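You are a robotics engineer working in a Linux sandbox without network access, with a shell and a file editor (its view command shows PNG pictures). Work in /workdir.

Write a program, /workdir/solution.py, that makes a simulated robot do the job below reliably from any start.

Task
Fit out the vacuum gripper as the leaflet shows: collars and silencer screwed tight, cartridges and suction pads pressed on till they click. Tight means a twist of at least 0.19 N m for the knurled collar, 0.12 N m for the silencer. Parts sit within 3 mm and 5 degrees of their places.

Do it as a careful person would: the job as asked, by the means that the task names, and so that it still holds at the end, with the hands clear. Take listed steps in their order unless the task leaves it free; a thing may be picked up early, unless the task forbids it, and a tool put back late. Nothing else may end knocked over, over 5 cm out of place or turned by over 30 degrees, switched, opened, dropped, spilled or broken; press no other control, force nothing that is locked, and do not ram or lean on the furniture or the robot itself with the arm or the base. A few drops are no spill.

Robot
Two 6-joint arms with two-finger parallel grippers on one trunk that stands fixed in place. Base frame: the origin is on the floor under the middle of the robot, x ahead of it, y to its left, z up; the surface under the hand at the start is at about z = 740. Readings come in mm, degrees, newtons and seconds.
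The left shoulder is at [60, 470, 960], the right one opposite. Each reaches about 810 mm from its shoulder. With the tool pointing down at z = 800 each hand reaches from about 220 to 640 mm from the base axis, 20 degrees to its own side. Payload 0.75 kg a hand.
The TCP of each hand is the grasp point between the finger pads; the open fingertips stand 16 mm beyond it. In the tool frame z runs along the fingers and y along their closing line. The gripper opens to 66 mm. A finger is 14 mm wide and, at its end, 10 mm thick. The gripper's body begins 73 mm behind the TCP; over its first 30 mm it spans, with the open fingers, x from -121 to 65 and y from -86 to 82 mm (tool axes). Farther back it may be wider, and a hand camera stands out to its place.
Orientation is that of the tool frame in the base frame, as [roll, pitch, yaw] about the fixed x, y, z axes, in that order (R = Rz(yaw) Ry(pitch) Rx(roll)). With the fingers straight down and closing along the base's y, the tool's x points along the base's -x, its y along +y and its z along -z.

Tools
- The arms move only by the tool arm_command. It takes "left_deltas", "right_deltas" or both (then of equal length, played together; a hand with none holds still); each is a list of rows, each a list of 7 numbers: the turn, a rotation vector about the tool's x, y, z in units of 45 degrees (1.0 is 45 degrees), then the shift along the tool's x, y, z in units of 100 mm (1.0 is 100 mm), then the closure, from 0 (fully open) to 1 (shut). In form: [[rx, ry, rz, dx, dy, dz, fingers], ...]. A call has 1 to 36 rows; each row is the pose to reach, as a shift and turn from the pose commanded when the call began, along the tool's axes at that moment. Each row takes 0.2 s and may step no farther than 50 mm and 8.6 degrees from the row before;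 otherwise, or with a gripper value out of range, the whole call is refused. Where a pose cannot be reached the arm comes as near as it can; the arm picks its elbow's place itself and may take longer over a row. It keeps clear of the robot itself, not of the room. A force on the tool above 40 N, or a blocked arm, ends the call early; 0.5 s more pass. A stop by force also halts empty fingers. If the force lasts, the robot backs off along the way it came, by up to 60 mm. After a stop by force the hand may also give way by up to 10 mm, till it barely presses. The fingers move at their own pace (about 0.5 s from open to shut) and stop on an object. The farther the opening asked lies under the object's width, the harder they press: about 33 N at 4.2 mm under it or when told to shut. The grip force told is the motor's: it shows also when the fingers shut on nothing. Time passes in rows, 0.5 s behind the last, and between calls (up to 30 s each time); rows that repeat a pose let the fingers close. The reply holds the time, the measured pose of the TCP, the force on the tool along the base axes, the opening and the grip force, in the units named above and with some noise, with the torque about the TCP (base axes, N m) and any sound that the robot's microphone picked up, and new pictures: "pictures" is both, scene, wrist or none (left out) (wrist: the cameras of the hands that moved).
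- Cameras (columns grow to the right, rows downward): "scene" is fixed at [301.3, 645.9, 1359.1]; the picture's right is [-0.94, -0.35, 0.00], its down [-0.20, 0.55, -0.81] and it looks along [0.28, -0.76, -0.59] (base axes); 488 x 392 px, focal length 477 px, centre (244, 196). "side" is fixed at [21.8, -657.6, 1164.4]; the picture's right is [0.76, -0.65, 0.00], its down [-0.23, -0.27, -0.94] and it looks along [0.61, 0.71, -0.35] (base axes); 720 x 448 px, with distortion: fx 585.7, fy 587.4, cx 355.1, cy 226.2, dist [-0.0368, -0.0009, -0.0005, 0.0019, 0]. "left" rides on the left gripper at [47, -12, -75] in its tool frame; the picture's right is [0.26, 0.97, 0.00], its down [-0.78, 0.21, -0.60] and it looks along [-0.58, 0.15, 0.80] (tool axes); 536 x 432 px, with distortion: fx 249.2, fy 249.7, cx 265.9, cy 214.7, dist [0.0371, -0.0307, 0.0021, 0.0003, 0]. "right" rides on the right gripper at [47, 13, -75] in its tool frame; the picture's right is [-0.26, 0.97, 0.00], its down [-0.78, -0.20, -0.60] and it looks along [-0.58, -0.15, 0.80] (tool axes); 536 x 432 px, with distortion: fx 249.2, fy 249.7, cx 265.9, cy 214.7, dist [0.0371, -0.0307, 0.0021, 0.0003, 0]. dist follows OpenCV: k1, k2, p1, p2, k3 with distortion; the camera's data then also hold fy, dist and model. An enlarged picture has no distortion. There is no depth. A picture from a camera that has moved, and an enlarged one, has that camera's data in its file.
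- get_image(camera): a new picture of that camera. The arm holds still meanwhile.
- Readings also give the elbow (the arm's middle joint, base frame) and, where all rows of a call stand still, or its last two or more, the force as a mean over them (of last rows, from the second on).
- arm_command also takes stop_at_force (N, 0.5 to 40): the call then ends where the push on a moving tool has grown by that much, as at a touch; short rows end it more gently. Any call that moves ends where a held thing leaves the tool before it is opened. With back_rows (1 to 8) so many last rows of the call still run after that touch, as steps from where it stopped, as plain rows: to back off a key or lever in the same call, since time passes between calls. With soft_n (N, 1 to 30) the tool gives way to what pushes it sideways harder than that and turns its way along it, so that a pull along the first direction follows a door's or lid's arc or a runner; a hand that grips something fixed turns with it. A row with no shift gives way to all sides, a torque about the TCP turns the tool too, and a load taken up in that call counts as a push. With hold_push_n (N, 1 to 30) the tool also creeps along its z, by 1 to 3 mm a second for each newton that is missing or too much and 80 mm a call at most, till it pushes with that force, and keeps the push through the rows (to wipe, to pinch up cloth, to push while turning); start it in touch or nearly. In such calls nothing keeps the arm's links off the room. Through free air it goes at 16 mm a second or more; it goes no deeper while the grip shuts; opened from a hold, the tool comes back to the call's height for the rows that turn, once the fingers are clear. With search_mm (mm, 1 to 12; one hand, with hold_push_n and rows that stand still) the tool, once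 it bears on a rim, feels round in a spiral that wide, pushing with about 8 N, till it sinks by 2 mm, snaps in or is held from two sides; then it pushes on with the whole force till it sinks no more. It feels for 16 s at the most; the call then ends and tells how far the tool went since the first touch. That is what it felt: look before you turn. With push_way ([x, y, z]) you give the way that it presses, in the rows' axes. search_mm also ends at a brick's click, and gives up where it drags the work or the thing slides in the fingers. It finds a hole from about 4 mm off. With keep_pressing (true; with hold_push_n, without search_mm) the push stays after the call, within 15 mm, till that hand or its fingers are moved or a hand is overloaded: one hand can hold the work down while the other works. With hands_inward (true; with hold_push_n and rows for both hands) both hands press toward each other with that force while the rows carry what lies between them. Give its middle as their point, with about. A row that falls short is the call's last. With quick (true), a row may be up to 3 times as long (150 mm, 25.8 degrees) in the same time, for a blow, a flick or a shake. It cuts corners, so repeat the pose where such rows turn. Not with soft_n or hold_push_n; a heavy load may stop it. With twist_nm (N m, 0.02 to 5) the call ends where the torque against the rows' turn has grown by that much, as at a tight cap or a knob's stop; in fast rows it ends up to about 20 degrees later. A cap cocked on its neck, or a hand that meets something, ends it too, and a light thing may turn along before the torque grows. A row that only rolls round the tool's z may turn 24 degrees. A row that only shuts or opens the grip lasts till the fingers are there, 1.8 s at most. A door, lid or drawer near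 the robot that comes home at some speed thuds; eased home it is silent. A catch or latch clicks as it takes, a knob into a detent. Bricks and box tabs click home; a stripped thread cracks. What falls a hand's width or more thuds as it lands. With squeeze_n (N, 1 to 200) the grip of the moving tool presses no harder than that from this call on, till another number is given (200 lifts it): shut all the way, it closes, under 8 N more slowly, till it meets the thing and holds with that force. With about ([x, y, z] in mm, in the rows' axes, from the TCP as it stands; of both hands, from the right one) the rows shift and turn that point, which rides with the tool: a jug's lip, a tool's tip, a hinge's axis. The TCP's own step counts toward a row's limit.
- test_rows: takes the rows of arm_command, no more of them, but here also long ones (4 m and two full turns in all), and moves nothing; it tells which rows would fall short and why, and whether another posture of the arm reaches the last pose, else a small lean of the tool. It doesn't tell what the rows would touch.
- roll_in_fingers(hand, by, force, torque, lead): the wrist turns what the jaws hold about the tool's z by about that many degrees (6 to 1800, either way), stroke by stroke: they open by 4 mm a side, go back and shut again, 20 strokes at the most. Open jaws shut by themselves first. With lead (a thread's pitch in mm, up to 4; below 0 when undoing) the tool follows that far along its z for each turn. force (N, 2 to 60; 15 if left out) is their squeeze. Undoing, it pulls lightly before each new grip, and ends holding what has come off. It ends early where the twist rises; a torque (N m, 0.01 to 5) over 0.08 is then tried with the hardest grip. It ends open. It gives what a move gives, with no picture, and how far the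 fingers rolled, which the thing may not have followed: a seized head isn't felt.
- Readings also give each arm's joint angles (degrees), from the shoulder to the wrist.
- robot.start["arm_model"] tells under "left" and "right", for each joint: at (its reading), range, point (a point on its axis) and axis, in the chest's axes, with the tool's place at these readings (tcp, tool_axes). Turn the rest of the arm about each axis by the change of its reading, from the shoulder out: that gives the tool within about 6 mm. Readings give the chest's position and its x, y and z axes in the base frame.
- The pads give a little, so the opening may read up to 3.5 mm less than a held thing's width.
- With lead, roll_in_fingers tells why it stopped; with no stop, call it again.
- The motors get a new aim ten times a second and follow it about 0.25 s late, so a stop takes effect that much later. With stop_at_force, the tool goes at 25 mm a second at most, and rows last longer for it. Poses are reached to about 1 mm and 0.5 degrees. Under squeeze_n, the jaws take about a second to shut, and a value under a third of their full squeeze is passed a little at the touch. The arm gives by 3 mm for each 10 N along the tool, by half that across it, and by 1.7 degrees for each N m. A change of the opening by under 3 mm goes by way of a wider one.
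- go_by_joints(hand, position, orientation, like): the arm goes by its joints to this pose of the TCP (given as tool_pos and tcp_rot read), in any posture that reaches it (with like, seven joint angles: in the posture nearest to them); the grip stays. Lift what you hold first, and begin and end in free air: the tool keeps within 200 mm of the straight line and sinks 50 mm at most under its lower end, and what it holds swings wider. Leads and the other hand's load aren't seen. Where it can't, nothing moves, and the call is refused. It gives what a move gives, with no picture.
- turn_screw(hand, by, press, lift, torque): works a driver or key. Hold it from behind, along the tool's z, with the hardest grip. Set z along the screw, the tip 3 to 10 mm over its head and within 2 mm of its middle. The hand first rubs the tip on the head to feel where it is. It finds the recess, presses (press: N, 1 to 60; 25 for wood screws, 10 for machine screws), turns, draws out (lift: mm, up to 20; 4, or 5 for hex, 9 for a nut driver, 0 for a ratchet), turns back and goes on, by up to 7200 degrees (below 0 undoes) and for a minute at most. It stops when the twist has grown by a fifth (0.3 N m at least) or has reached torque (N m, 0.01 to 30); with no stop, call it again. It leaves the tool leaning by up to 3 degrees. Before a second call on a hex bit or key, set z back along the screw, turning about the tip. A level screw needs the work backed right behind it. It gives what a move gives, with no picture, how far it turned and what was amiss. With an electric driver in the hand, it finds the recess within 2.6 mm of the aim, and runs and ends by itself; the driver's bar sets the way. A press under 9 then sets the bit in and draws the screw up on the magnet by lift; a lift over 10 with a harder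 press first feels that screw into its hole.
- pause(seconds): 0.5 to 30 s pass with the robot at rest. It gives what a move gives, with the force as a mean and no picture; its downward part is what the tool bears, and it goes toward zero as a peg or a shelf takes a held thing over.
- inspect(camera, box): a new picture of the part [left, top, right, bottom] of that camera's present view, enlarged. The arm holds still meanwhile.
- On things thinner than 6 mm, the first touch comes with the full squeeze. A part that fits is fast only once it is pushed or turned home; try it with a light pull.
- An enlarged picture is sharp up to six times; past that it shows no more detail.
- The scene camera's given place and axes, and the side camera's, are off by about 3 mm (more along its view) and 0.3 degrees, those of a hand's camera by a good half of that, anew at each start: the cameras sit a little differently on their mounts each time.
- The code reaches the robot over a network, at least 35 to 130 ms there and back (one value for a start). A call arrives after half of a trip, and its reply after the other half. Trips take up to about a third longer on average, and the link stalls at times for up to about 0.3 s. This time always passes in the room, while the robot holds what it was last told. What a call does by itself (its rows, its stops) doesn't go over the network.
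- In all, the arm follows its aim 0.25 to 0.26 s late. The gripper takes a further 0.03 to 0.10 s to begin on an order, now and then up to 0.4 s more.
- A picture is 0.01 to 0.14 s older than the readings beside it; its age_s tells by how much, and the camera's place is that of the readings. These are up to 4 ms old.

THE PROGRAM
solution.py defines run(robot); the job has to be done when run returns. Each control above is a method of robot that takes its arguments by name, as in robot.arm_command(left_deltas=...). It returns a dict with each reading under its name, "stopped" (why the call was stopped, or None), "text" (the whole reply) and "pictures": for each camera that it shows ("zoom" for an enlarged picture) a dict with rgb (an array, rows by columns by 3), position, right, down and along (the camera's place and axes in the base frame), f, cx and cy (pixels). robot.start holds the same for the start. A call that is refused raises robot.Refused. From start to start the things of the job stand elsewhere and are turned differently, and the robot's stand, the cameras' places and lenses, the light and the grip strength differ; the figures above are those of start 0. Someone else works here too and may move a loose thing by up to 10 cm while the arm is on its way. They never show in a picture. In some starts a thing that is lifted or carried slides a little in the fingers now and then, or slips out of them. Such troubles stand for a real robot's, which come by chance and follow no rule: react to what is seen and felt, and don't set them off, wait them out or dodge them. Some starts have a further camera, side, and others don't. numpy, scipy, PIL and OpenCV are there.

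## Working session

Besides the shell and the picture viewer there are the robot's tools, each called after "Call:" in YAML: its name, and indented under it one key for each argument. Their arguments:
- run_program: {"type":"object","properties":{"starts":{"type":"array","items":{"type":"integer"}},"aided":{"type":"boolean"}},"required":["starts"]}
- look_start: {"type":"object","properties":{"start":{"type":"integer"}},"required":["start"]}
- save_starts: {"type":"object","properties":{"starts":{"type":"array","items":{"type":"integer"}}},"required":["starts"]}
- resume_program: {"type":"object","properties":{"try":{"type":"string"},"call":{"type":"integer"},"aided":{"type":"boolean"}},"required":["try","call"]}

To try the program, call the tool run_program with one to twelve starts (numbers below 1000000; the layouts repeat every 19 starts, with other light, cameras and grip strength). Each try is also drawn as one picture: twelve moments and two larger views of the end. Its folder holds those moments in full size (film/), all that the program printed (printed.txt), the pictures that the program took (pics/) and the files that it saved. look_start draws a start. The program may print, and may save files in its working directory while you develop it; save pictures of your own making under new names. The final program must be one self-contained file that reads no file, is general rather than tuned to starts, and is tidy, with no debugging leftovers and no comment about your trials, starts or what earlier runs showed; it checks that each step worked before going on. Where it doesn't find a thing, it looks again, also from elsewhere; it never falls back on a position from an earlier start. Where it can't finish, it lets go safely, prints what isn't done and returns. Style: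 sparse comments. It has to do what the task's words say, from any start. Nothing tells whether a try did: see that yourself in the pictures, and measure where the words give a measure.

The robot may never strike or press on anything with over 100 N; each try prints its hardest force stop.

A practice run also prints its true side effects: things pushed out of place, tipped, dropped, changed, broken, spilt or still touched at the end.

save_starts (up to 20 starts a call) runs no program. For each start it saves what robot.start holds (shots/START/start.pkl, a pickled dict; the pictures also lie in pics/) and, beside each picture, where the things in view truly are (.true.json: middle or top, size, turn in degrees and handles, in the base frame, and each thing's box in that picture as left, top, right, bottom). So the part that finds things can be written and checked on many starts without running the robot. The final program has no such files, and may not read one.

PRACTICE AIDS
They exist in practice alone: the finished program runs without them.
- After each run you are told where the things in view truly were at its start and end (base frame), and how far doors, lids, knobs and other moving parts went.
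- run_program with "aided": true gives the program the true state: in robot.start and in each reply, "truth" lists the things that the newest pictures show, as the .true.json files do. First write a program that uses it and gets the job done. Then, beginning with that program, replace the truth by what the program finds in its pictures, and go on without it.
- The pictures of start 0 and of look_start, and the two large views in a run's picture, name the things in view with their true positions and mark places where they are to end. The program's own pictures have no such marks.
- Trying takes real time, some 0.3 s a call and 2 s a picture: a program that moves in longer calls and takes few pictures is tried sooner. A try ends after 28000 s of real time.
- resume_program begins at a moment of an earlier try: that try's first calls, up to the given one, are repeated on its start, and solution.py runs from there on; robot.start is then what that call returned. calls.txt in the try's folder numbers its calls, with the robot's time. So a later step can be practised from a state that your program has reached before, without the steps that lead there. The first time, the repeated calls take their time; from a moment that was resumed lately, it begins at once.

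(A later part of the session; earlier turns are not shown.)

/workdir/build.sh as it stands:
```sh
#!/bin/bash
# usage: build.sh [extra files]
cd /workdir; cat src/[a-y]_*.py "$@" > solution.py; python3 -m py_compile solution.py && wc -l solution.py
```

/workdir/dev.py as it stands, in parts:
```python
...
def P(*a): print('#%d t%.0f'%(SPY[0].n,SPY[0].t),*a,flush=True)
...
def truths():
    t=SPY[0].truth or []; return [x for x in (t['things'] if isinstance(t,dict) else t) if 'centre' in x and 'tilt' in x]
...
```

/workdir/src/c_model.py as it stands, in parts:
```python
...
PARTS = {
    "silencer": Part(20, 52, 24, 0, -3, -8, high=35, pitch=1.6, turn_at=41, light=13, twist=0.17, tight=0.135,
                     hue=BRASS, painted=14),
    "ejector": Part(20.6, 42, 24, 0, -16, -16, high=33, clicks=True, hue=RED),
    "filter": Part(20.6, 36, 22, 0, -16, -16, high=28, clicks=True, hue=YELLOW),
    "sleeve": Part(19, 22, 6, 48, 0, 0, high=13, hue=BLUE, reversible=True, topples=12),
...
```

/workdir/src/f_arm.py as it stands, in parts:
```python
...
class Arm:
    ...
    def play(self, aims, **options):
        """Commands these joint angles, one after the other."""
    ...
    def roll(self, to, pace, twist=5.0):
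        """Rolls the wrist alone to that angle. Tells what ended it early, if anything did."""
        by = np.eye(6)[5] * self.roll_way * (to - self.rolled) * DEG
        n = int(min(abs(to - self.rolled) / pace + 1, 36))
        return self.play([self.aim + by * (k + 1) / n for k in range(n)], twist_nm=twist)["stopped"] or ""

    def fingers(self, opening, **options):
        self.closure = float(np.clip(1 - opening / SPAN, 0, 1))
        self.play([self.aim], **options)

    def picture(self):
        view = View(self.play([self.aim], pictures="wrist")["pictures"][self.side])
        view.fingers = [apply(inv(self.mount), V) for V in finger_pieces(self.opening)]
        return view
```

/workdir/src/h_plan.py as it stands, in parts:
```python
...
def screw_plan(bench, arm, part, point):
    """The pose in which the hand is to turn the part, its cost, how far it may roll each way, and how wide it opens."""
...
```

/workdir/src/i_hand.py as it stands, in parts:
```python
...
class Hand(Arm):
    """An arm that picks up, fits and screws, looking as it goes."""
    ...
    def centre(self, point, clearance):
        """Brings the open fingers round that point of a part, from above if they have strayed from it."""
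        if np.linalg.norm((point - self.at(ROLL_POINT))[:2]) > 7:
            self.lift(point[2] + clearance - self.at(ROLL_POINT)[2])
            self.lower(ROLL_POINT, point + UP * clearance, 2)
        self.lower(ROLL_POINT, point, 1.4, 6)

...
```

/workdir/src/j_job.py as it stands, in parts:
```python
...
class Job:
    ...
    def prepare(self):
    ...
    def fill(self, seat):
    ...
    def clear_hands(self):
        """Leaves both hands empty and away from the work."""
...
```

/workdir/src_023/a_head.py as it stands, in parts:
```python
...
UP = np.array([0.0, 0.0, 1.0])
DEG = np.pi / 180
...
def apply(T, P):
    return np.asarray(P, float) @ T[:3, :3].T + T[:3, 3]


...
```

```bash
cd /workdir && cat > e13.py <<'E'

def true_yaw(hand,part):
    p=apply(part.pose,UP*PARTS[part.kind].height/2)
    t=min((t for t in truths() if part.kind in t['name']),key=lambda t:np.linalg.norm(t['centre']-p),default=None)
    return t and t['yaw']
def audit(hand,part,way):
    spec=PARTS[part.kind]
    _,T,half,opening=screw_plan(hand.bench,hand,part,apply(part.pose,UP*spec.turn_at))
    hand.centre(apply(part.pose,UP*spec.turn_at),spec.height-spec.turn_at+14)
    hand.fingers(0,squeeze_n=200); hand.picture()
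    rows=[]; y0=true_yaw(hand,part)
    for k in range(26):
        hand.play([hand.aim+np.eye(6)[5]*hand.roll_way*way*1.5*DEG]*4)
        y=true_yaw(hand,part)
        rows.append((hand.twist, (y-y0+180)%360-180 if y is not None and y0 is not None else np.nan))
        if way>0 and abs(rows[-1][1])>4: break
    P('AUDIT',part.kind,way,' '.join('%.2f/%.0f'%r for r in rows))
    hand.fingers(opening)
_screw=Hand.screw
COUNT=[0]
def screw(self,part):
    r=_screw(self,part)
    if r: COUNT[0]+=1; audit(self,part,1 if COUNT[0]%2==WAY[0] else -1); self.roll(0,23)
    return r
Hand.screw=screw
WAY=[0]
def main(robot):
    WAY[0]=int(abs(robot.start['left_tool_pos'][0]*10))%2
    job=Job(robot); job.prepare()
    for seat in job.seats:
        if seat.kind in('silencer','sleeve','collar'):
            seat.looks=4*(seat.kind!='sleeve'); job.fill(seat)
    job.clear_hands()
E
./build.sh dev.py e13.py
```

```text
2028 solution.py
```

Call:
run_program:
  starts: [19,20,21,23]
  aided: true

```text
start 19: the program ran to its end; ended at 1588 s after 890 calls; force stops 0; side effects: none; picture: runs/025_start19/film.png
truly, at the start (base frame, mm): spacer sleeve middle [654.0, 229.0, 765.0], turned 86.0 degrees; spacer sleeve middle [649.0, 169.0, 765.0], turned 86.0 degrees; spacer sleeve middle [598.0, 233.0, 765.0], turned 86.0 degrees; spacer sleeve middle [594.0, 173.0, 765.0], turned 86.0 degrees; knurled collar middle [542.0, 237.0, 760.0], turned 86.0 degrees; large suction pad middle [536.0, -201.0, 772.0], turned 79.0 degrees; knurled collar middle [538.0, 177.0, 760.0], turned 86.0 degrees; large suction pad middle [450.0, -257.0, 772.0], turned 79.0 degrees; knurled collar middle [486.0, 241.0, 760.0], turned 86.0 degrees; small suction pad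 middle [522.0, -272.0, 772.0], turned 79.0 degrees; knurled collar middle [482.0, 181.0, 760.0], turned 86.0 degrees; small suction pad middle [464.0, -186.0, 772.0], turned 79.0 degrees; silencer middle [612.0, -253.0, 784.0], turned 79.0 degrees; ejector cartridge middle [621.0, -206.0, 771.0], turned 79.0 degrees; filter cartridge middle [602.0, -300.0, 768.0], turned 79.0 degrees; pad board middle [533.0, -237.0, 753.0], turned -101.0 degrees
truly, at the end (base frame, mm): spacer sleeve middle [560.0, -68.0, 815.0], turned 56.0 degrees; spacer sleeve middle [460.0, -68.0, 815.0], turned 74.0 degrees; spacer sleeve middle [560.0, 108.0, 815.0], turned 75.0 degrees; spacer sleeve middle [460.0, 108.0, 815.0], turned 91.0 degrees; knurled collar middle [560.0, -68.0, 832.0], turned -9.0 degrees; large suction pad middle [536.0, -201.0, 772.0], turned 79.0 degrees; knurled collar middle [460.0, -68.0, 832.0], turned 63.0 degrees; large suction pad middle [449.0, -257.0, 772.0], turned 79.0 degrees; knurled collar middle [460.0, 108.0, 832.0], turned 99.0 degrees; small suction pad middle [522.0, -272.0, 772.0], turned 79.0 degrees; knurled collar middle [560.0, 108.0, 832.0], turned 59.0 degrees; small suction pad middle [463.0, -186.0, 772.0], turned 79.0 degrees; silencer middle [510.0, 20.0, 822.0], turned 137.0 degrees; ejector cartridge middle [621.0, -206.0, 771.0], turned 79.0 degrees; filter cartridge middle [602.0, -300.0, 768.0], turned 79.0 degrees; brown mailer front wall middle [405.0, -670.0, 741.0], turned to 0.0 degrees (shut 90.0, open 0.0)
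truly, parts that move: brown mailer front wall turns from 90 (shut) to 0 (open) degrees: 0 at the start, 0 to 0 on the way, 0 at the end

start 20: the program ran to its end; ended at 1280 s after 702 calls; force stops 0; side effects: none; picture: runs/025_start20/film.png
truly, at the start (base frame, mm): spacer sleeve middle [592.0, 151.0, 765.0], turned 58.0 degrees; spacer sleeve middle [560.0, 100.0, 765.0], turned 58.0 degrees; spacer sleeve middle [544.0, 180.0, 765.0], turned 58.0 degrees; spacer sleeve middle [512.0, 130.0, 765.0], turned 58.0 degrees; knurled collar middle [497.0, 210.0, 760.0], turned 58.0 degrees; large suction pad middle [494.0, -101.0, 772.0], turned 100.0 degrees; knurled collar middle [465.0, 159.0, 760.0], turned 58.0 degrees; large suction pad middle [434.0, -185.0, 772.0], turned 100.0 degrees; knurled collar middle [449.0, 240.0, 760.0], turned 58.0 degrees; small suction pad middle [507.0, -172.0, 772.0], turned 100.0 degrees; knurled collar middle [417.0, 189.0, 760.0], turned 58.0 degrees; small suction pad middle [421.0, -114.0, 772.0], turned 100.0 degrees; silencer middle [583.0, -122.0, 784.0], turned 100.0 degrees; ejector cartridge middle [575.0, -75.0, 771.0], turned 100.0 degrees; filter cartridge middle [592.0, -169.0, 768.0], turned 100.0 degrees; sleeve board middle [504.0, 170.0, 750.0], turned -122.0 degrees
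truly, at the end (base frame, mm): spacer sleeve middle [460.0, -68.0, 815.0], turned 46.0 degrees; spacer sleeve middle [360.0, -67.0, 815.0], turned 32.0 degrees; spacer sleeve middle [460.0, 108.0, 815.0], turned 49.0 degrees; spacer sleeve middle [360.0, 108.0, 815.0], turned -42.0 degrees; knurled collar middle [360.0, 108.0, 832.0], turned 13.0 degrees; large suction pad middle [494.0, -101.0, 772.0], turned 100.0 degrees; knurled collar middle [460.0, -68.0, 832.0], turned 13.0 degrees; large suction pad middle [434.0, -185.0, 772.0], turned 100.0 degrees; knurled collar middle [460.0, 108.0, 832.0], turned 60.0 degrees; small suction pad middle [507.0, -172.0, 772.0], turned 100.0 degrees; knurled collar middle [360.0, -68.0, 832.0], turned 33.0 degrees; small suction pad middle [421.0, -114.0, 772.0], turned 100.0 degrees; silencer middle [410.0, 20.0, 822.0], turned 121.0 degrees; ejector cartridge middle [575.0, -75.0, 771.0], turned 100.0 degrees; filter cartridge middle [592.0, -169.0, 768.0], turned 100.0 degrees; brown mailer front wall middle [306.0, -670.0, 741.0], turned to 0.0 degrees (shut 90.0, open 0.0)
truly, parts that move: brown mailer front wall turns from 90 (shut) to 0 (open) degrees: 0 at the start, 0 to 0 on the way, 0 at the end

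start 21: the program ran to its end; ended at 16576 s after 8591 calls; force stops 0; side effects: none; picture: runs/025_start21/film.png
truly, at the start (base frame, mm): spacer sleeve middle [633.0, 230.0, 765.0], turned 69.0 degrees; spacer sleeve middle [612.0, 174.0, 765.0], turned 69.0 degrees; spacer sleeve middle [581.0, 250.0, 765.0], turned 69.0 degrees; spacer sleeve middle [559.0, 194.0, 765.0], turned 69.0 degrees; knurled collar middle [529.0, 270.0, 760.0], turned 69.0 degrees; large suction pad middle [567.0, -155.0, 772.0], turned 101.0 degrees; knurled collar middle [507.0, 214.0, 760.0], turned 69.0 degrees; large suction pad middle [509.0, -241.0, 772.0], turned 101.0 degrees; knurled collar middle [476.0, 290.0, 760.0], turned 69.0 degrees; small suction pad middle [581.0, -226.0, 772.0], turned 101.0 degrees; knurled collar middle [455.0, 234.0, 760.0], turned 69.0 degrees; small suction pad middle [494.0, -170.0, 772.0], turned 101.0 degrees; silencer middle [656.0, -174.0, 784.0], turned 101.0 degrees; ejector cartridge middle [647.0, -127.0, 771.0], turned 101.0 degrees; filter cartridge middle [666.0, -221.0, 768.0], turned 101.0 degrees; pad board middle [578.0, -190.0, 753.0], turned -79.0 degrees
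truly, at the end (base frame, mm): spacer sleeve middle [560.0, -68.0, 815.0], turned 147.0 degrees; spacer sleeve middle [460.0, -67.0, 815.0], turned -172.0 degrees; spacer sleeve middle [460.0, 108.0, 815.0], turned 56.0 degrees; spacer sleeve middle [560.0, 108.0, 815.0], turned 62.0 degrees; knurled collar middle [560.0, -68.0, 832.0], turned 14.0 degrees; large suction pad middle [567.0, -155.0, 772.0], turned 101.0 degrees; knurled collar middle [460.0, -67.0, 832.0], turned 19.0 degrees; large suction pad middle [509.0, -241.0, 772.0], turned 101.0 degrees; knurled collar middle [460.0, 108.0, 832.0], turned 35.0 degrees; small suction pad middle [581.0, -226.0, 772.0], turned 101.0 degrees; knurled collar middle [560.0, 108.0, 832.0], turned 68.0 degrees; small suction pad middle [494.0, -170.0, 772.0], turned 101.0 degrees; silencer middle [510.0, 20.0, 822.0], turned 123.0 degrees; ejector cartridge middle [647.0, -127.0, 771.0], turned 101.0 degrees; filter cartridge middle [666.0, -221.0, 768.0], turned 101.0 degrees; brown mailer front wall middle [406.0, -670.0, 741.0], turned to 0.0 degrees (shut 90.0, open 0.0)
truly, parts that move: brown mailer front wall turns from 90 (shut) to 0 (open) degrees: 0 at the start, 0 to 0 on the way, 0 at the end

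start 23: the program ran to its end; ended at 1518 s after 835 calls; force stops 0; side effects: none; picture: runs/025_start23/film.png
truly, at the start (base frame, mm): spacer sleeve middle [460.0, 162.0, 765.0], turned 94.0 degrees; spacer sleeve middle [465.0, 103.0, 765.0], turned 94.0 degrees; spacer sleeve middle [405.0, 159.0, 765.0], turned 94.0 degrees; spacer sleeve middle [409.0, 99.0, 765.0], turned 94.0 degrees; knurled collar middle [349.0, 155.0, 760.0], turned 94.0 degrees; large suction pad middle [435.0, -283.0, 772.0], turned 80.0 degrees; knurled collar middle [353.0, 95.0, 760.0], turned 94.0 degrees; large suction pad middle [350.0, -341.0, 772.0], turned 80.0 degrees; knurled collar middle [293.0, 151.0, 760.0], turned 94.0 degrees; small suction pad middle [422.0, -354.0, 772.0], turned 80.0 degrees; knurled collar middle [297.0, 91.0, 760.0], turned 94.0 degrees; small suction pad middle [362.0, -270.0, 772.0], turned 80.0 degrees; silencer middle [511.0, -333.0, 784.0], turned 80.0 degrees; ejector cartridge middle [520.0, -286.0, 771.0], turned 80.0 degrees; filter cartridge middle [503.0, -380.0, 768.0], turned 80.0 degrees; sleeve board middle [379.0, 127.0, 750.0], turned -86.0 degrees
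truly, at the end (base frame, mm): spacer sleeve middle [460.0, -168.0, 815.0], turned -2.0 degrees; spacer sleeve middle [360.0, -168.0, 815.0], turned -1.0 degrees; spacer sleeve middle [360.0, 8.0, 815.0], turned 77.0 degrees; spacer sleeve middle [460.0, 8.0, 815.0], turned 93.0 degrees; knurled collar middle [360.0, -168.0, 832.0], turned 34.0 degrees; large suction pad middle [435.0, -283.0, 772.0], turned 80.0 degrees; knurled collar middle [460.0, -168.0, 832.0], turned 88.0 degrees; large suction pad middle [350.0, -341.0, 772.0], turned 80.0 degrees; knurled collar middle [360.0, 8.0, 832.0], turned 74.0 degrees; small suction pad middle [422.0, -354.0, 772.0], turned 80.0 degrees; knurled collar middle [460.0, 8.0, 832.0], turned 136.0 degrees; small suction pad middle [362.0, -270.0, 772.0], turned 80.0 degrees; silencer middle [410.0, -80.0, 822.0], turned 111.0 degrees; ejector cartridge middle [520.0, -286.0, 771.0], turned 80.0 degrees; filter cartridge middle [503.0, -380.0, 768.0], turned 80.0 degrees; brown mailer left front ear middle [307.0, -665.0, 741.0], turned to -0.0 degrees (shut 90.0, open 0.0)
truly, parts that move: brown mailer left front ear turns from 90 (shut) to 0 (open) degrees: -0 at the start, -0 to -0 on the way, -0 at the end
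```

```bash
cd /workdir; ./build.sh; md5sum solution.py; for s in 19 20 21 23; do echo == $s; grep -E "AUDIT" runs/025_start$s/out.txt | head -8 | cut -c1-260; done
```

```text
1906 solution.py
0c5f8866ddea4ba472ebc92cb81d4424  solution.py
== 19
#128 t263 AUDIT silencer -1 -0.16/0 -0.30/0 -0.24/1 -0.31/2 -0.33/3 -0.31/4 -0.36/5 -0.34/6 -0.32/7 -0.30/8 -0.33/9 -0.32/11 -0.25/12 -0.30/13 -0.27/15 -0.23/16 -0.21/18 -0.20/19 -0.20/21 -0.15/23 -0.18/24 -0.13/26 -0.12/28 -0.08/30 -0.09/31 -0.18/33
#433 t744 AUDIT collar 1 0.06/0 0.08/0 0.08/0 0.11/0 0.05/0 0.05/0 0.02/0 -0.02/0 -0.07/0 0.06/0 0.15/0 0.17/0 0.29/-1 0.36/-1 0.37/-2 0.49/-2 0.49/-3 0.54/-4 0.53/-4 0.60/-5
#558 t957 AUDIT collar -1 -0.14/0 -0.26/1 -0.23/3 -0.15/4 -0.16/6 -0.09/8 -0.16/9 -0.07/11 -0.08/13 -0.08/14 -0.02/16 -0.01/17 -0.02/19 -0.05/20 -0.02/22 -0.05/23 -0.05/25 -0.03/26 -0.09/28 -0.02/30 -0.01/31 -0.05/32 -0.04/35 -0.06/36 -0.04/37 -0.02/39
#751 t1323 AUDIT collar 1 0.18/0 0.20/0 0.15/0 0.20/-1 0.18/-1 0.23/-1 0.16/-1 0.19/-1 0.16/-1 0.14/-1 0.17/-1 0.12/-1 0.03/-1 0.15/-1 0.06/-1 0.05/-1 -0.04/-1 0.12/0 0.20/-1 0.27/-1 0.28/-1 0.34/-1 0.44/-1 0.38/-2 0.39/-2 0.44/-2
#880 t1570 AUDIT collar -1 -0.18/1 -0.22/2 -0.24/3 -0.17/5 -0.12/7 -0.11/9 -0.09/11 -0.08/12 -0.08/14 -0.01/16 -0.03/17 -0.02/18 -0.02/20 -0.05/22 -0.03/23 -0.05/25 -0.03/27 -0.07/28 -0.05/30 -0.04/31 -0.02/33 -0.00/34 -0.04/36 -0.03/38 -0.06/39 -0.01/41
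== 20
#88 t209 AUDIT silencer 1 0.20/-1 0.26/-2 0.25/-3 0.21/-5
#341 t593 AUDIT collar -1 -0.03/0 -0.03/0 0.04/0 -0.02/0 0.09/0 0.03/0 -0.06/0 -0.17/0 -0.20/1 -0.30/1 -0.19/3 -0.16/5 -0.14/7 -0.10/8 -0.14/9 -0.11/11 -0.07/13 -0.05/15 -0.07/16 -0.06/17 -0.03/19 -0.07/20 -0.04/22 -0.03/23 -0.04/25 -0.05/26
#439 t788 AUDIT collar 1 0.21/0 0.42/-1 0.45/-2 0.47/-3 0.47/-4 0.49/-4 0.47/-5
#581 t1047 AUDIT collar -1 -0.14/0 -0.11/0 -0.11/0 -0.09/1 -0.04/1 -0.05/1 -0.05/1 0.05/1 -0.00/1 0.09/1 -0.03/1 -0.07/1 -0.17/1 -0.18/2 -0.21/2 -0.18/4 -0.11/6 -0.09/8 -0.09/9 -0.07/11 -0.04/13 -0.04/14 -0.06/15 -0.04/17 -0.05/18 -0.04/20
#692 t1262 AUDIT collar 1 0.19/0 0.37/-1 0.43/-1 0.38/-2 0.42/-2 0.36/-3 0.34/-3 0.31/-3 0.35/-4 0.30/-4 0.25/-4 0.26/-4 0.23/-5
== 21
#126 t251 AUDIT silencer 1 0.19/0 0.31/0 0.23/-1 0.33/-2 0.32/-3 0.46/-4 0.38/-4 0.34/-3 0.33/-3 0.37/-3 0.34/-3 0.28/-3 0.26/-3 0.30/-3 0.32/-3 0.33/-3 0.32/-3 0.41/-3 0.42/-3 0.34/-3 0.37/-3 0.39/-3 0.30/-3 0.35/-3 0.34/-3 0.29/-3
#409 t696 AUDIT collar -1 -0.12/0 -0.17/0 -0.13/0 -0.13/0 -0.09/0 -0.13/0 -0.05/0 -0.05/0 -0.04/0 -0.09/0 0.04/0 -0.05/0 -0.06/0 -0.15/0 -0.16/0 -0.21/1 -0.30/1 -0.33/2 -0.30/3 -0.28/5 -0.21/7 -0.20/9 -0.20/10 -0.14/12 -0.15/14 -0.15/16
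#555 t930 AUDIT collar 1 0.21/-1 0.29/-1 0.32/-1 0.30/-2 0.27/-2 0.25/-3 0.21/-3 0.17/-3 0.20/-3 0.20/-3 0.16/-3 0.13/-3 0.12/-3 0.09/-3 0.04/-3 0.08/-3 0.03/-3 0.04/-3 0.03/-3 0.04/-3 0.08/-3 0.14/-3 0.17/-3 0.29/-4 0.31/-4 0.43/-4
== 23
#113 t220 AUDIT silencer 1 0.18/0 0.25/-1 0.20/-3 0.24/-4 0.23/-4 0.27/-4 0.25/-4 0.21/-4 0.24/-4 0.20/-4 0.28/-4 0.28/-4 0.29/-4 0.34/-4 0.36/-4 0.38/-4 0.30/-4 0.29/-4 0.29/-4 0.24/-4 0.26/-4 0.22/-4 0.16/-4 0.21/-4 0.29/-4 0.28/-4
#443 t784 AUDIT collar -1 -0.16/1 -0.27/1 -0.24/3 -0.18/5 -0.21/6 -0.15/8 -0.14/9 -0.17/11 -0.12/13 -0.10/15 -0.09/16 -0.07/18 -0.08/19 -0.08/21 -0.06/23 -0.13/24 -0.07/26 -0.07/28 -0.08/29 -0.05/31 -0.08/33 -0.08/34 -0.08/36 -0.08/38 -0.09/39 -0.10/41
#568 t1001 AUDIT collar 1 0.22/0 0.25/0 0.21/-1 0.20/-1 0.13/-1 0.13/-1 0.11/-1 0.12/-1 0.06/-1 0.08/-1 -0.01/-1 -0.02/-1 -0.04/-1 0.04/-1 0.12/-1 0.15/-1 0.24/-1 0.34/-2 0.37/-2 0.48/-3 0.51/-3 0.49/-4 0.55/-5
#698 t1245 AUDIT collar -1 -0.19/0 -0.21/1 -0.17/3 -0.12/5 -0.08/6 -0.07/8 -0.10/10 -0.07/11 -0.03/13 -0.07/15 -0.06/16 -0.01/18 -0.03/19 -0.02/21 -0.02/23 -0.07/24 -0.04/26 -0.02/28 -0.02/29 -0.06/31 -0.04/32 -0.07/34 -0.03/36 -0.03/37 -0.01/39 -0.04/40
#824 t1501 AUDIT collar 1 0.18/0 0.29/0 0.31/0 0.29/-1 0.22/-1 0.26/-1 0.24/-1 0.20/-1 0.15/-1 0.16/-1 0.16/-1 0.10/-1 0.07/-1 0.02/-1 0.08/-1 0.01/-1 0.04/-1 0.02/-1 0.17/-1 0.20/-2 0.34/-2 0.34/-2 0.45/-3 0.44/-3 0.50/-4 0.52/-5
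```

```bash
cd /workdir && grep -nE "TROUBLE|SEARCH|found|=====|thud|done False|Traceback|!!" runs/025_start21/out.txt | cut -c1-200 | head -70
```

```text
7:#14 t63 ===== silencer (0, 0)
50:#130 t256 ===== sleeve (50, 88)
71:#159 t291 ===== sleeve (-50, 88)
92:#186 t325 ===== sleeve (50, -88)
128:#250 t424 ===== sleeve (-50, -88)
149:#279 t469 ===== collar (50, 88)
195:#413 t700 ===== collar (-50, 88)
244:#559 t936 ===== collar (50, -88)
254:#572 t983 !! None stopped in row 8 (left hand): the held thing left the tool; the commanded pose is now the measured one
255:#572 t983 TROUBLE stopped in row 8 (left hand): the held thing left the tool; the commanded pose is now the measured one ['deliver', 'set_down', 'bring', 'travel', 'drive', 'play']
257:#576 t989 SEARCH collar [534.8 269.  906.9]
263:#581 t1003   found [494.4 276.8 754. ] [0. 0. 1.] None [([488.0, 278.0, 760.0], 180), ([507.0, 214.0, 760.0], 0), ([460.0, 108.0, 832.0], 0), ([560.0, 108.0, 832.0], 0)]
281:#608 t1085 TROUBLE the collar is not where it was ['fetch', 'grasp', 'see']
284:#617 t1099 SEARCH collar [407.9  34.8 740. ]
290:#622 t1114   found [441.1 105.3 740. ] [0. 0. 1.] None [([434.0, 107.0, 746.0], 180), ([507.0, 214.0, 760.0], 0), ([460.0, 108.0, 832.0], 0), ([560.0, 108.0, 832.0], 0)]
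526:#1328 t2466 !! None stopped in row 9 (right hand): the held thing left the tool; the commanded pose is now the measured one
1404:#3995 t7747 !! None stopped in row 6 (right hand): the held thing left the tool; the commanded pose is now the measured one
1436:#4080 t7910 TROUBLE the fingers did not close on the collar ['tighten', 'screw', 'screw']
1548:#4438 t8594 done False
1549:#4438 t8594 ===== collar (-50, -88)
1559:#4454 t8641 !! None stopped in row 7 (left hand): the held thing left the tool; the commanded pose is now the measured one
1560:#4454 t8641 TROUBLE stopped in row 7 (left hand): the held thing left the tool; the commanded pose is now the measured one ['deliver', 'insert', 'bring', 'travel', 'drive', 'play']
1563:#4462 t8651 SEARCH collar [514.3 216.1 894.6]
1569:#4467 t8664   found [493.6 253.2 754. ] [0. 0. 1.] None [([560.0, -68.0, 832.0], 180), ([487.0, 254.0, 760.0], 180), ([460.0, 108.0, 832.0], 0), ([560.0, 108.0, 832.0], 0)]
2914:#8584 t16564 done False
```

```bash
cd /workdir && sed -n 291,372p runs/025_start21/out.txt | cut -c1-190
```

```text
#622 t1114 route 11.5s right False
#626 t1143  look 0.65 n347 [ 0.6  0.7 -1.2] [-0.1 -0.2  0.1] sleeve 0.53 frame 0.54 sleeve board 0.74 collar 0.79
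#626 t1143 PICK right collar [441.4 106.  740. ] tilt 33 [ -9.2 -10.6   9. ] 
#628 t1145  look 0.64 n307 [-0.5  0.3  1.2] [ 0.  -0.2  0.2] collar 0.77 frame 0.48 sleeve board 0.77
#631 t1149   lower 3 calls [-1.3  0.9  2. ] F 1.3
#637 t1154   lower 6 calls [ 0.5 -0.   1.3] F 2.0
#638 t1156   held o 23.5 [-1.4  0.  -0.8]
#640 t1158   lift 2 calls [ 0.7 -0.7  7.4] o 23.5
#644 t1162   lower 4 calls [-0.1  0.6 -1.7] F -2.6
#647 t1164   lift 3 calls [-0.3 -0.5 24.1] o 23.5
#647 t1164 INSERT collar (50, -88) tilt 33
#649 t1169  look 0.73 n630 [-0.7  0.6  0.2] [ 0.   0.2 -0.2] sleeve 0.69 frame 0.75 sleeve board 0.87 pad board 0.74
#649 t1169   grip 0.72 n44 [-0.6 -0.   0.2] [-0.1 -0.3] o 23.5 true knurled  [560.0, -69.0, 897.0] d[-6.6  0.5 -0.4] yaw 3.0 tilt 176
#651 t1171  look 0.72 n625 [ 0.3 -0.5  0.7] [ 0.1  0.  -0.1] sleeve 0.69 frame 0.73 sleeve board 0.87 pad board 0.78
#651 t1171   grip 0.78 n44 [-0.1 -0.   0.4] [-0.1  0.3] o 23.5 true knurled  [559.0, -65.0, 871.0] d[-6.7  0.8  0.1] yaw 3.0 tilt 180
#652 t1173   lower 1 calls [-0.1  0.1  0.1] F 1.3
#654 t1175   sink 2 calls [ 0.1 -0.2 -5.8] F 0.9
#654 t1175   entered True [ 0.1 -0.2 -5.8]
#658 t1179   sink 4 calls [-0.3  0.  -4.1] F 0.8
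#661 t1182  look 0.63 n615 [-0.1 -0.1 -1.1] [-0.1 -0.   0. ] collar 0.21 frame 0.72 sleeve board 0.84 pad board 0.75
#661 t1182   gauge 0.79 n48 z22.1 lean [0.  0.1] home 22 true knurled  [560.0, -68.0, 832.0] d[-6.8  0.5 -0.1] yaw 3.0 tilt 180
#661 t1182 SCREW right
#664 t1186  look 0.72 n560 [0.6 0.4 0.2] [ 0.  -0.1  0. ] collar 0.67 frame 0.74 pad board 0.77
#664 t1186   gauge 0.67 n44 z21.8 lean [-0.   0.1] home 22 true knurled  [560.0, -68.0, 832.0] d[-6.8  0.5  0.2] yaw 3.0 tilt 180
#669 t1192   lower 5 calls [0.9 0.  2.9] F 1.1
#671 t1198   roll 3..140 (0.11200000000000002,)  tw 0.03 o 23.9 22.9 F 4.4
#675 t1203   lower 2 calls [0.6 0.1 2.3] F -2.0
#677 t1208   roll -50..-5 (0.28,)  tw 0.01 o 22.6 22.3 F -2.5
#680 t1212   lower 1 calls [-0.4  0.7  0.1] F 1.8
#682 t1220   roll -140..140 (0.11200000000000002,)  tw -0.02 o 24.5 23.3 F 0.5
#687 t1227   lower 3 calls [-0.9 -0.6 -0.7] F -2.4
#689 t1232   roll -50..-6 (0.24640000000000004,)  tw 0.03 o 22.5 22.6 F -0.6
#693 t1237   lower 2 calls [ 0.2 -0.2  0.7] F -0.7
#695 t1244   roll -140..140 (0.11200000000000002,)  tw 0.05 o 23.9 23.2 F -0.1
#698 t1248   lower 1 calls [ 0.  -0.8  2.6] F -3.6
#700 t1253   roll -50..-5 (0.21683200000000002,)  tw 0.04 o 22.6 22.4 F -2.9
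#707 t1260   lower 5 calls [-0.  -0.4 -0. ] F 1.1
#709 t1269   roll -140..140 (0.11200000000000002,)  tw 0.01 o 24.4 23.5 F -0.4
#713 t1274   lower 2 calls [ 0.5 -0.5  0. ] F -2.2
#715 t1279   roll -50..-6 (0.21,)  tw 0.03 o 22.8 22.8 F -3.8
#719 t1284   lower 2 calls [-0.1 -0.4 -0.1] F 0.5
#721 t1291   roll -140..140 (0.11200000000000002,)  tw -0.02 o 24.3 23.3 F 0.4
#725 t1299   roll -50..-6 (0.21,)  tw 0.01 o 22.8 22.6 F 0.3
#729 t1304   lower 2 calls [1.  0.9 2.6] F -0.2
#731 t1312   roll -140..140 (0.11200000000000002,)  tw 0.03 o 23.6 23.0 F -0.1
#735 t1317   lower 2 calls [-0.4 -0.6  1.4] F 1.1
#737 t1322   roll -50..-5 (0.21,)  tw -0.02 o 22.9 22.6 F 0.2
#741 t1327   lower 2 calls [-0.3 -0.1  1. ] F -0.1
#743 t1335   roll -140..139 (0.11200000000000002,)  tw 0.05 o 24.4 23.4 F -1.7
#747 t1343   roll -50..-5 (0.21,)  tw 0.05 o 22.4 22.3 F -0.4
#750 t1347   lower 1 calls [ 0.3 -1.1  0. ] F 0.1
#752 t1355   roll -140..139 (0.11200000000000002,)  tw 0.09 o 23.9 23.3 F -0.2
#755 t1359   lower 1 calls [ 0.1  0.2 -0.8] F -0.5
#757 t1364   roll -50..-5 (0.21,)  tw 0.06 o 23.1 22.4 F 0.7
#761 t1375   roll -140..140 (0.11200000000000002,)  tw -0.00 o 24.3 22.9 F -0.8
#764 t1379   lower 1 calls [0.1 0.1 2.2] F 0.3
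#766 t1384   roll -50..-5 (0.21,)  tw 0.02 o 22.7 22.6 F -0.3
#769 t1388   lower 1 calls [ 0.1 -0.3  0. ] F -4.4
#771 t1395   roll -140..140 (0.11200000000000002,)  tw 0.03 o 23.2 16.2 F 3.5
#776 t1401   lower 3 calls [0.  0.6 0.1] F 2.1
#778 t1406   roll -50..-6 (0.21,)  tw 0.05 o 23.1 22.4 F 2.9
#786 t1415   lower 6 calls [0.8 0.3 1.4] F -0.9
#788 t1423   roll -140..140 (0.11200000000000002,)  tw 0.03 o 23.2 23.1 F -0.6
#792 t1431   roll -50..-5 (0.21,)  tw 0.01 o 22.8 22.4 F 0.3
#796 t1436   lower 2 calls [-0.1 -0.  -0.6] F -0.2
#798 t1444   roll -140..140 (0.11200000000000002,)  tw 0.08 o 24.4 23.2 F 0.1
#806 t1454   lower 6 calls [1.8 0.6 4.1] F 1.5
#808 t1458   roll -50..-5 (0.21,)  tw 0.08 o 22.5 22.5 F 0.4
#813 t1464   lower 3 calls [ 0.4  1.  -0.3] F -3.2
#815 t1471   roll -140..139 (0.11200000000000002,)  tw 0.05 o 23.2 23.1 F -2.1
#820 t1478   lower 3 calls [0.6 0.1 2.1] F 0.3
#822 t1483   roll -50..-6 (0.21,)  tw 0.02 o 22.6 22.5 F 3.3
#826 t1494   roll -140..140 (0.11200000000000002,)  tw -0.01 o 24.4 23.2 F 0.8
#829 t1498   lower 1 calls [ 1.  -0.5  1.8] F -2.7
#831 t1503   roll -50..-5 (0.21,)  tw -0.00 o 22.5 22.3 F 0.0
#835 t1513   roll -140..140 (0.11200000000000002,)  tw -0.03 o 24.1 23.1 F -1.0
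#837 t1516 screwed False tilt 16
#839 t1519  look 0.71 n552 [-0.5  0.4  0.3] [ 0.2 -0.1  0. ] collar 0.64 frame 0.78 pad board 0.72
#839 t1519   gauge 0.72 n45 z22.0 lean [-0.   0.1] home 22 true knurled  [561.0, -68.0, 832.0] d[-5.8  0.5  0. ] yaw 147.0 tilt 180
#839 t1519 SCREW right
#842 t1523  look 0.71 n565 [-0.  -0.3 -0. ] [-0.  -0.  -0.1] collar 0.68 frame 0.75 pad board 0.75
#842 t1523   gauge 0.75 n41 z21.9 lean [-0.   0.1] home 22 true knurled  [561.0, -68.0, 832.0] d[-5.8  0.5  0.1] yaw 147.0 tilt 180
```

```bash
cd /workdir && sed -n 1570,1625p runs/025_start21/out.txt | cut -c1-190; grep -l "tilt 180" runs/*/out.txt | tr '\n' ' '
```

```text
#4467 t8664 route 12.9s left False
#4469 t8685  look 0.78 n147 [-0.  -0.9  2.6] [0.1 0.  0.2] collar 0.72 sleeve board 0.87
#4469 t8685 PICK left collar [493.5 253.5 754. ] tilt 30  
#4471 t8689  look 0.74 n134 [ 1.1 -0.5 -0.7] [ 0.2  0.2 -0. ] collar 0.69 sleeve board 0.80
#4473 t8692   lower 2 calls [-0.3  0.4  0.3] F 1.7
#4475 t8694   lower 2 calls [-0.1 -0.2  0.5] F 2.5
#4476 t8694   held o 24.2 [ 1.   0.  -0.6]
#4480 t8698   lift 4 calls [-0.3  1.9 21.8] o 24.2
#4480 t8698 INSERT collar (-50, -88) tilt 30
#4482 t8704  look 0.68 n689 [0.3 1.1 0.8] [ 0.  -0.2 -0.1] sleeve 0.52 frame 0.66 pad board 0.59
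#4482 t8704   grip 0.65 n41 [-0.2  0.1  0. ] [ 0.1 -0.3] o 24.0 true knurled  [456.0, -69.0, 889.0] d[-6.6  0.1 -0.9] yaw -56.0 tilt 177
#4484 t8706  look 0.66 n594 [0.1 0.3 0.1] [-0.  -0.1 -0. ] sleeve 0.57 frame 0.64 pad board 0.61
#4484 t8706   grip 0.65 n41 [-0.2  0.1  0.3] [ 0.1 -0.6] o 24.0 true knurled  [459.0, -66.0, 865.0] d[-6.5  0.6 -1. ] yaw -56.0 tilt 179
#4487 t8709   lower 3 calls [-0.5  0.1  2.9] F 1.3
#4490 t8712   sink 3 calls [ -0.4   1.4 -11.2] F 0.5
#4490 t8712   entered True [ -0.4   1.4 -11.2]
#4492 t8714   sink 2 calls [ 1.2 -0.3  3.9] F 5.6
#4496 t8718  look 0.64 n745 [-0.6  0.2 -0.5] [ 0.1 -0.1 -0.1] collar 0.26 frame 0.64 pad board 0.62
#4496 t8718   gauge 0.66 n46 z21.6 lean [ 0. -0.] home 22 true knurled  [460.0, -68.0, 832.0] d[-6.8  0.6  0.4] yaw -56.0 tilt 180
#4498 t8727 SCREW right
#4500 t8735  look 0.78 n919 [ 0.5 -0.8  0.6] [-0.3  0.1 -0.1] collar 0.80 frame 0.75 sleeve board 0.71 pad board 0.73
#4502 t8737  look 0.76 n691 [-0.   0.4  0.3] [ 0.  -0.2  0. ] collar 0.75 frame 0.72 sleeve board 0.88 pad board 0.76
#4502 t8737   gauge 0.79 n44 z21.4 lean [0.  0.1] home 22 true knurled  [460.0, -68.0, 832.0] d[-6.8  0.6  0.6] yaw -56.0 tilt 180
#4504 t8740   lower 2 calls [-0.   0.4 -0.2] F 0.3
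#4506 t8744   roll 2..140 (0.11200000000000002,)  tw -0.01 o 24.1 24.0 F 2.3
#4509 t8749   lower 1 calls [0.1 0.7 2.9] F -0.4
#4511 t8753   roll -50..-5 (0.28,)  tw -0.01 o 22.4 22.4 F 1.1
#4515 t8763   roll -140..140 (0.11200000000000002,)  tw 0.01 o 22.9 22.9 F 1.0
#4518 t8767   lower 1 calls [1.3 0.5 0.9] F 0.5
#4520 t8772   roll -50..-5 (0.24640000000000004,)  tw -0.02 o 22.9 22.0 F 0.5
#4524 t8782   roll -140..140 (0.11200000000000002,)  tw -0.01 o 22.8 22.8 F 0.0
#4531 t8790   lower 5 calls [ 0.8 -0.   3. ] F -1.2
#4533 t8795   roll -50..-5 (0.21683200000000002,)  tw 0.02 o 23.3 23.2 F -1.0
#4537 t8800   lower 2 calls [0.3 0.8 0.5] F -1.4
#4539 t8807   roll -140..140 (0.11200000000000002,)  tw 0.01 o 23.7 22.7 F 0.0
#4543 t8812   lower 2 calls [ 0.9  0.1 -1. ] F 0.3
#4545 t8817   roll -50..-6 (0.21,)  tw -0.01 o 22.4 22.4 F 0.2
#4550 t8822   lower 3 calls [0.8 0.8 0.5] F 0.3
#4552 t8829   roll -140..140 (0.11200000000000002,)  tw -0.01 o 22.6 22.6 F 0.8
#4556 t8834   lower 2 calls [ 0.3 -0.6  2.9] F -0.9
#4558 t8839   roll -50..-5 (0.21,)  tw 0.00 o 23.1 22.7 F 0.1
#4566 t8848   lower 6 calls [-0.5 -1.4 -2.5] F 1.5
#4568 t8855   roll -140..140 (0.11200000000000002,)  tw 0.04 o 22.7 22.7 F 6.2
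#4571 t8860   lower 1 calls [ 0.6  0.6 -0.5] F -0.3
#4573 t8864   roll -50..-5 (0.21,)  tw 0.05 o 23.1 22.3 F 1.8
#4577 t8874   roll -140..140 (0.11200000000000002,)  tw -0.02 o 22.7 22.7 F 0.0
#4580 t8879   lower 1 calls [-0.8  0.6 -0. ] F 0.7
#4582 t8883   roll -50..-5 (0.21,)  tw 0.01 o 22.2 22.2 F 2.2
#4586 t8893   roll -140..140 (0.11200000000000002,)  tw 0.02 o 22.8 22.8 F -0.8
#4590 t8901   roll -50..-5 (0.21,)  tw -0.03 o 22.8 23.2 F 0.6
#4593 t8905   lower 1 calls [ 0.6 -0.8  1.5] F 0.0
#4595 t8911   roll -140..140 (0.11200000000000002,)  tw 0.02 o 23.7 22.8 F 0.6
#4599 t8920   roll -50..-5 (0.21,)  tw -0.01 o 23.5 23.5 F 0.0
#4603 t8929   roll -140..140 (0.11200000000000002,)  tw -0.01 o 23.8 23.5 F 5.5
#4606 t8934   lower 1 calls [-0.5  0.4  2.6] F -0.5
#4608 t8939   roll -50..-6 (0.21,)  tw 0.04 o 23.5 23.5 F 0.1
runs/022_start4/out.txt runs/025_start21/out.txt 
```

```bash
cd /workdir && ls runs/025_start21/pics | sort -n | sed -n '1,400p' | grep png | awk -F_ '$1>=560 && $1<=670' | tr '\n' ' '; echo; sed -n 244,290p runs/025_start21/out.txt | cut -c1-200
```

```text
577_left.png 608_left.png 611_left.png 613_left.png 626_scene.png 627_zoom.png 629_left.png 631_left.png 633_left.png 635_left.png 647_left.png 649_left.png 659_right.png 669_scene.png 670_zoom.png 
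#559 t936 ===== collar (50, -88)
#559 t936 route 29.8s left [406.8  34.4 740. ]
#561 t970  look 0.72 n163 [-0.1 -1.8  1.6] [-0.   0.  -0.1] collar 0.63 sleeve board 0.97
#561 t970 PICK left collar [535.2 268.3 754. ] tilt 0  
#563 t973  look 0.71 n142 [-0.3  0.3 -0.1] [-0.   0.2  0. ] collar 0.63 sleeve board 0.95
#565 t975   lower 2 calls [ 1.6 -0.   1.1] F 2.9
#567 t977   lower 2 calls [-0.5  0.1 -0.4] F 1.3
#568 t978   held o 23.7 [0.5 0.  0.4]
#571 t981   lift 3 calls [-0.   0.  23.4] o 23.7
#571 t981 SET [406.8  34.4 740. ] slant 0 tilt 0
#572 t983 !! None stopped in row 8 (left hand): the held thing left the tool; the commanded pose is now the measured one
#572 t983 TROUBLE stopped in row 8 (left hand): the held thing left the tool; the commanded pose is now the measured one ['deliver', 'set_down', 'bring', 'travel', 'drive', 'play']
#576 t989 boards moved [array([-0.6,  1.5, -0. ]), array([-0.5,  1.9, -0.1])]
#576 t989 SEARCH collar [534.8 269.  906.9]
#577 t989   weigh 2s zoom [('0.59', 0, [494, 277, 760], 1, ''), ('0.36', 0, [513, 214, 760], 1, 'B'), ('0.36', 0, [567, -69, 832], 1, 'B')]
#579 t998  look 0.76 n291 [ 0.2  0.2 -0.9] [-0.   0.1  0. ] collar 0.73 frame 0.59 sleeve board 0.93
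#579 t998   weigh 2s wrist [('0.72', 1, [494, 277, 760], 1, ''), ('0.72', 1, [494, 277, 760], 1, ''), ('0.48', 1, [489, 275, 766], 0, '')]
#581 t1003  look 0.75 n230 [-0.2  0.2 -0.5] [-0.1 -0.1  0.3] collar 0.78 frame 0.55 sleeve board 0.82
#581 t1003   weigh 2s wrist [('0.79', 2, [494, 277, 760], 1, ''), ('0.78', 2, [494, 277, 760], 1, ''), ('0.78', 2, [494, 277, 760], 1, '')]
#581 t1003   found [494.4 276.8 754. ] [0. 0. 1.] None [([488.0, 278.0, 760.0], 180), ([507.0, 214.0, 760.0], 0), ([460.0, 108.0, 832.0], 0), ([560.0, 108.0, 832.0], 0)]
#581 t1003 route 26.4s left [406.8  34.4 740. ]
#583 t1036  look 0.83 n148 [0.1 0.1 0.5] [-0.   0.   0.1] collar 0.63 sleeve board 0.97
#583 t1036 PICK left collar [494.3 276.7 754. ] tilt 0  
#585 t1039  look 0.84 n144 [0.2 0.2 0.7] [0. 0. 0.] collar 0.67 sleeve board 0.97
#587 t1042   lower 2 calls [ 0.3 -0.4  0.1] F 2.1
#589 t1044   lower 2 calls [-0.2 -0.1  0.7] F 2.4
#590 t1044   held o 23.1 [-0.6  0.  -1.1]
#594 t1048   lift 4 calls [ 1.  -0.2 24.1] o 23.1
#594 t1048 SET [406.8  34.4 740. ] slant 0 tilt 0
#596 t1055  look 0.63 n128 [1.1 0.2 0.6] [-0.1  0.1 -0.4] frame 0.60 pad board 0.65
#596 t1055   grip 0.80 n34 [ 0.4 -0.1  0.8] [-0.1  1. ] o 23.1 true knurled  [398.0, 35.0, 780.0] d[-7.8  0.5 -0.4] yaw 10.0 tilt 180
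#598 t1058  look 0.59 n95 [-0.1  0.1  0. ] [ 0.1  0.1 -0. ] frame 0.56 pad board 0.60
#598 t1058   grip 0.76 n34 [-0.   0.   0.2] [0.1 0.4] o 23.1 true knurled  [398.0, 38.0, 755.0] d[-6.8  1.  -0.5] yaw 10.0 tilt 179
#600 t1060   lower 2 calls [-0.4  0.8 -0.8] F 2.0
#602 t1062   sink 2 calls [ 0.3 -0.1  0.4] F 6.9
#604 t1064 route 3.0s right False
#608 t1085  look 0.56 n383 [-0.3 -1.8 -0.2] [-0.3  0.2  0.1] collar 0.01 frame 0.58 sleeve board 0.77
#608 t1085 TROUBLE the collar is not where it was ['fetch', 'grasp', 'see']
#614 t1091   lift 4 calls [-0.3  0.6 28.2] o 38.7
#617 t1099 boards moved [array([ 0.2,  1.1, -0.3]), array([ 0.2,  0.6, -0.8])]
#617 t1099 SEARCH collar [407.9  34.8 740. ]
#618 t1099   weigh 1s zoom [('0.70', 0, [440, 106, 746], 1, ''), ('0.41', 0, [440, 112, 752], 0, ''), ('0.40', 0, [437, 110, 752], 0, '')]
#620 t1109  look 0.74 n1289 [ 0.4 -0.5 -1.2] [ 0.  -0.2 -0.1] collar 0.65 frame 0.74 sleeve board 0.71 pad board 0.73
#620 t1109   weigh 2s wrist [('0.85', 1, [441, 106, 746], 1, ''), ('0.85', 1, [440, 106, 746], 1, ''), ('0.47', 1, [439, 111, 752], 0, '')]
#622 t1114  look 0.72 n855 [ 1.  -0.  -1.6] [ 0.1  0.  -0.1] collar 0.72 frame 0.74 sleeve board 0.64 pad board 0.73
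#622 t1114   weigh 2s wrist [('0.88', 2, [441, 105, 746], 1, ''), ('0.88', 2, [441, 106, 746], 1, ''), ('0.88', 2, [440, 106, 746], 1, '')]
#622 t1114   found [441.1 105.3 740. ] [0. 0. 1.] None [([434.0, 107.0, 746.0], 180), ([507.0, 214.0, 760.0], 0), ([460.0, 108.0, 832.0], 0), ([560.0, 108.0, 832.0], 0)]
```

```bash
cd /workdir && python3 - <<'E'
import cv2,numpy as np,glob
fs=sorted(glob.glob('runs/025_start21/pics/*.png'),key=lambda f:int(f.split('/')[-1].split('_')[0]))
fs=[f for f in fs if 570<=int(f.split('/')[-1].split('_')[0])<=650]
print([f.split('/')[-1] for f in fs])
ims=[cv2.imread('runs/025_start21/pics/%s'%n) for n in ('613_left.png','635_left.png')]
def crop(im): 
    c=im[120:330,150:380]; return cv2.resize((255*(c/255.)**.7).astype(np.uint8),None,fx=2.7,fy=2.7,interpolation=cv2.INTER_CUBIC)
cv2.imwrite('v/flip1.png',np.hstack([crop(i) for i in ims]))
E
```

```text
['577_left.png', '608_left.png', '611_left.png', '613_left.png', '626_scene.png', '627_zoom.png', '629_left.png', '631_left.png', '633_left.png', '635_left.png', '647_left.png', '649_left.png']
```

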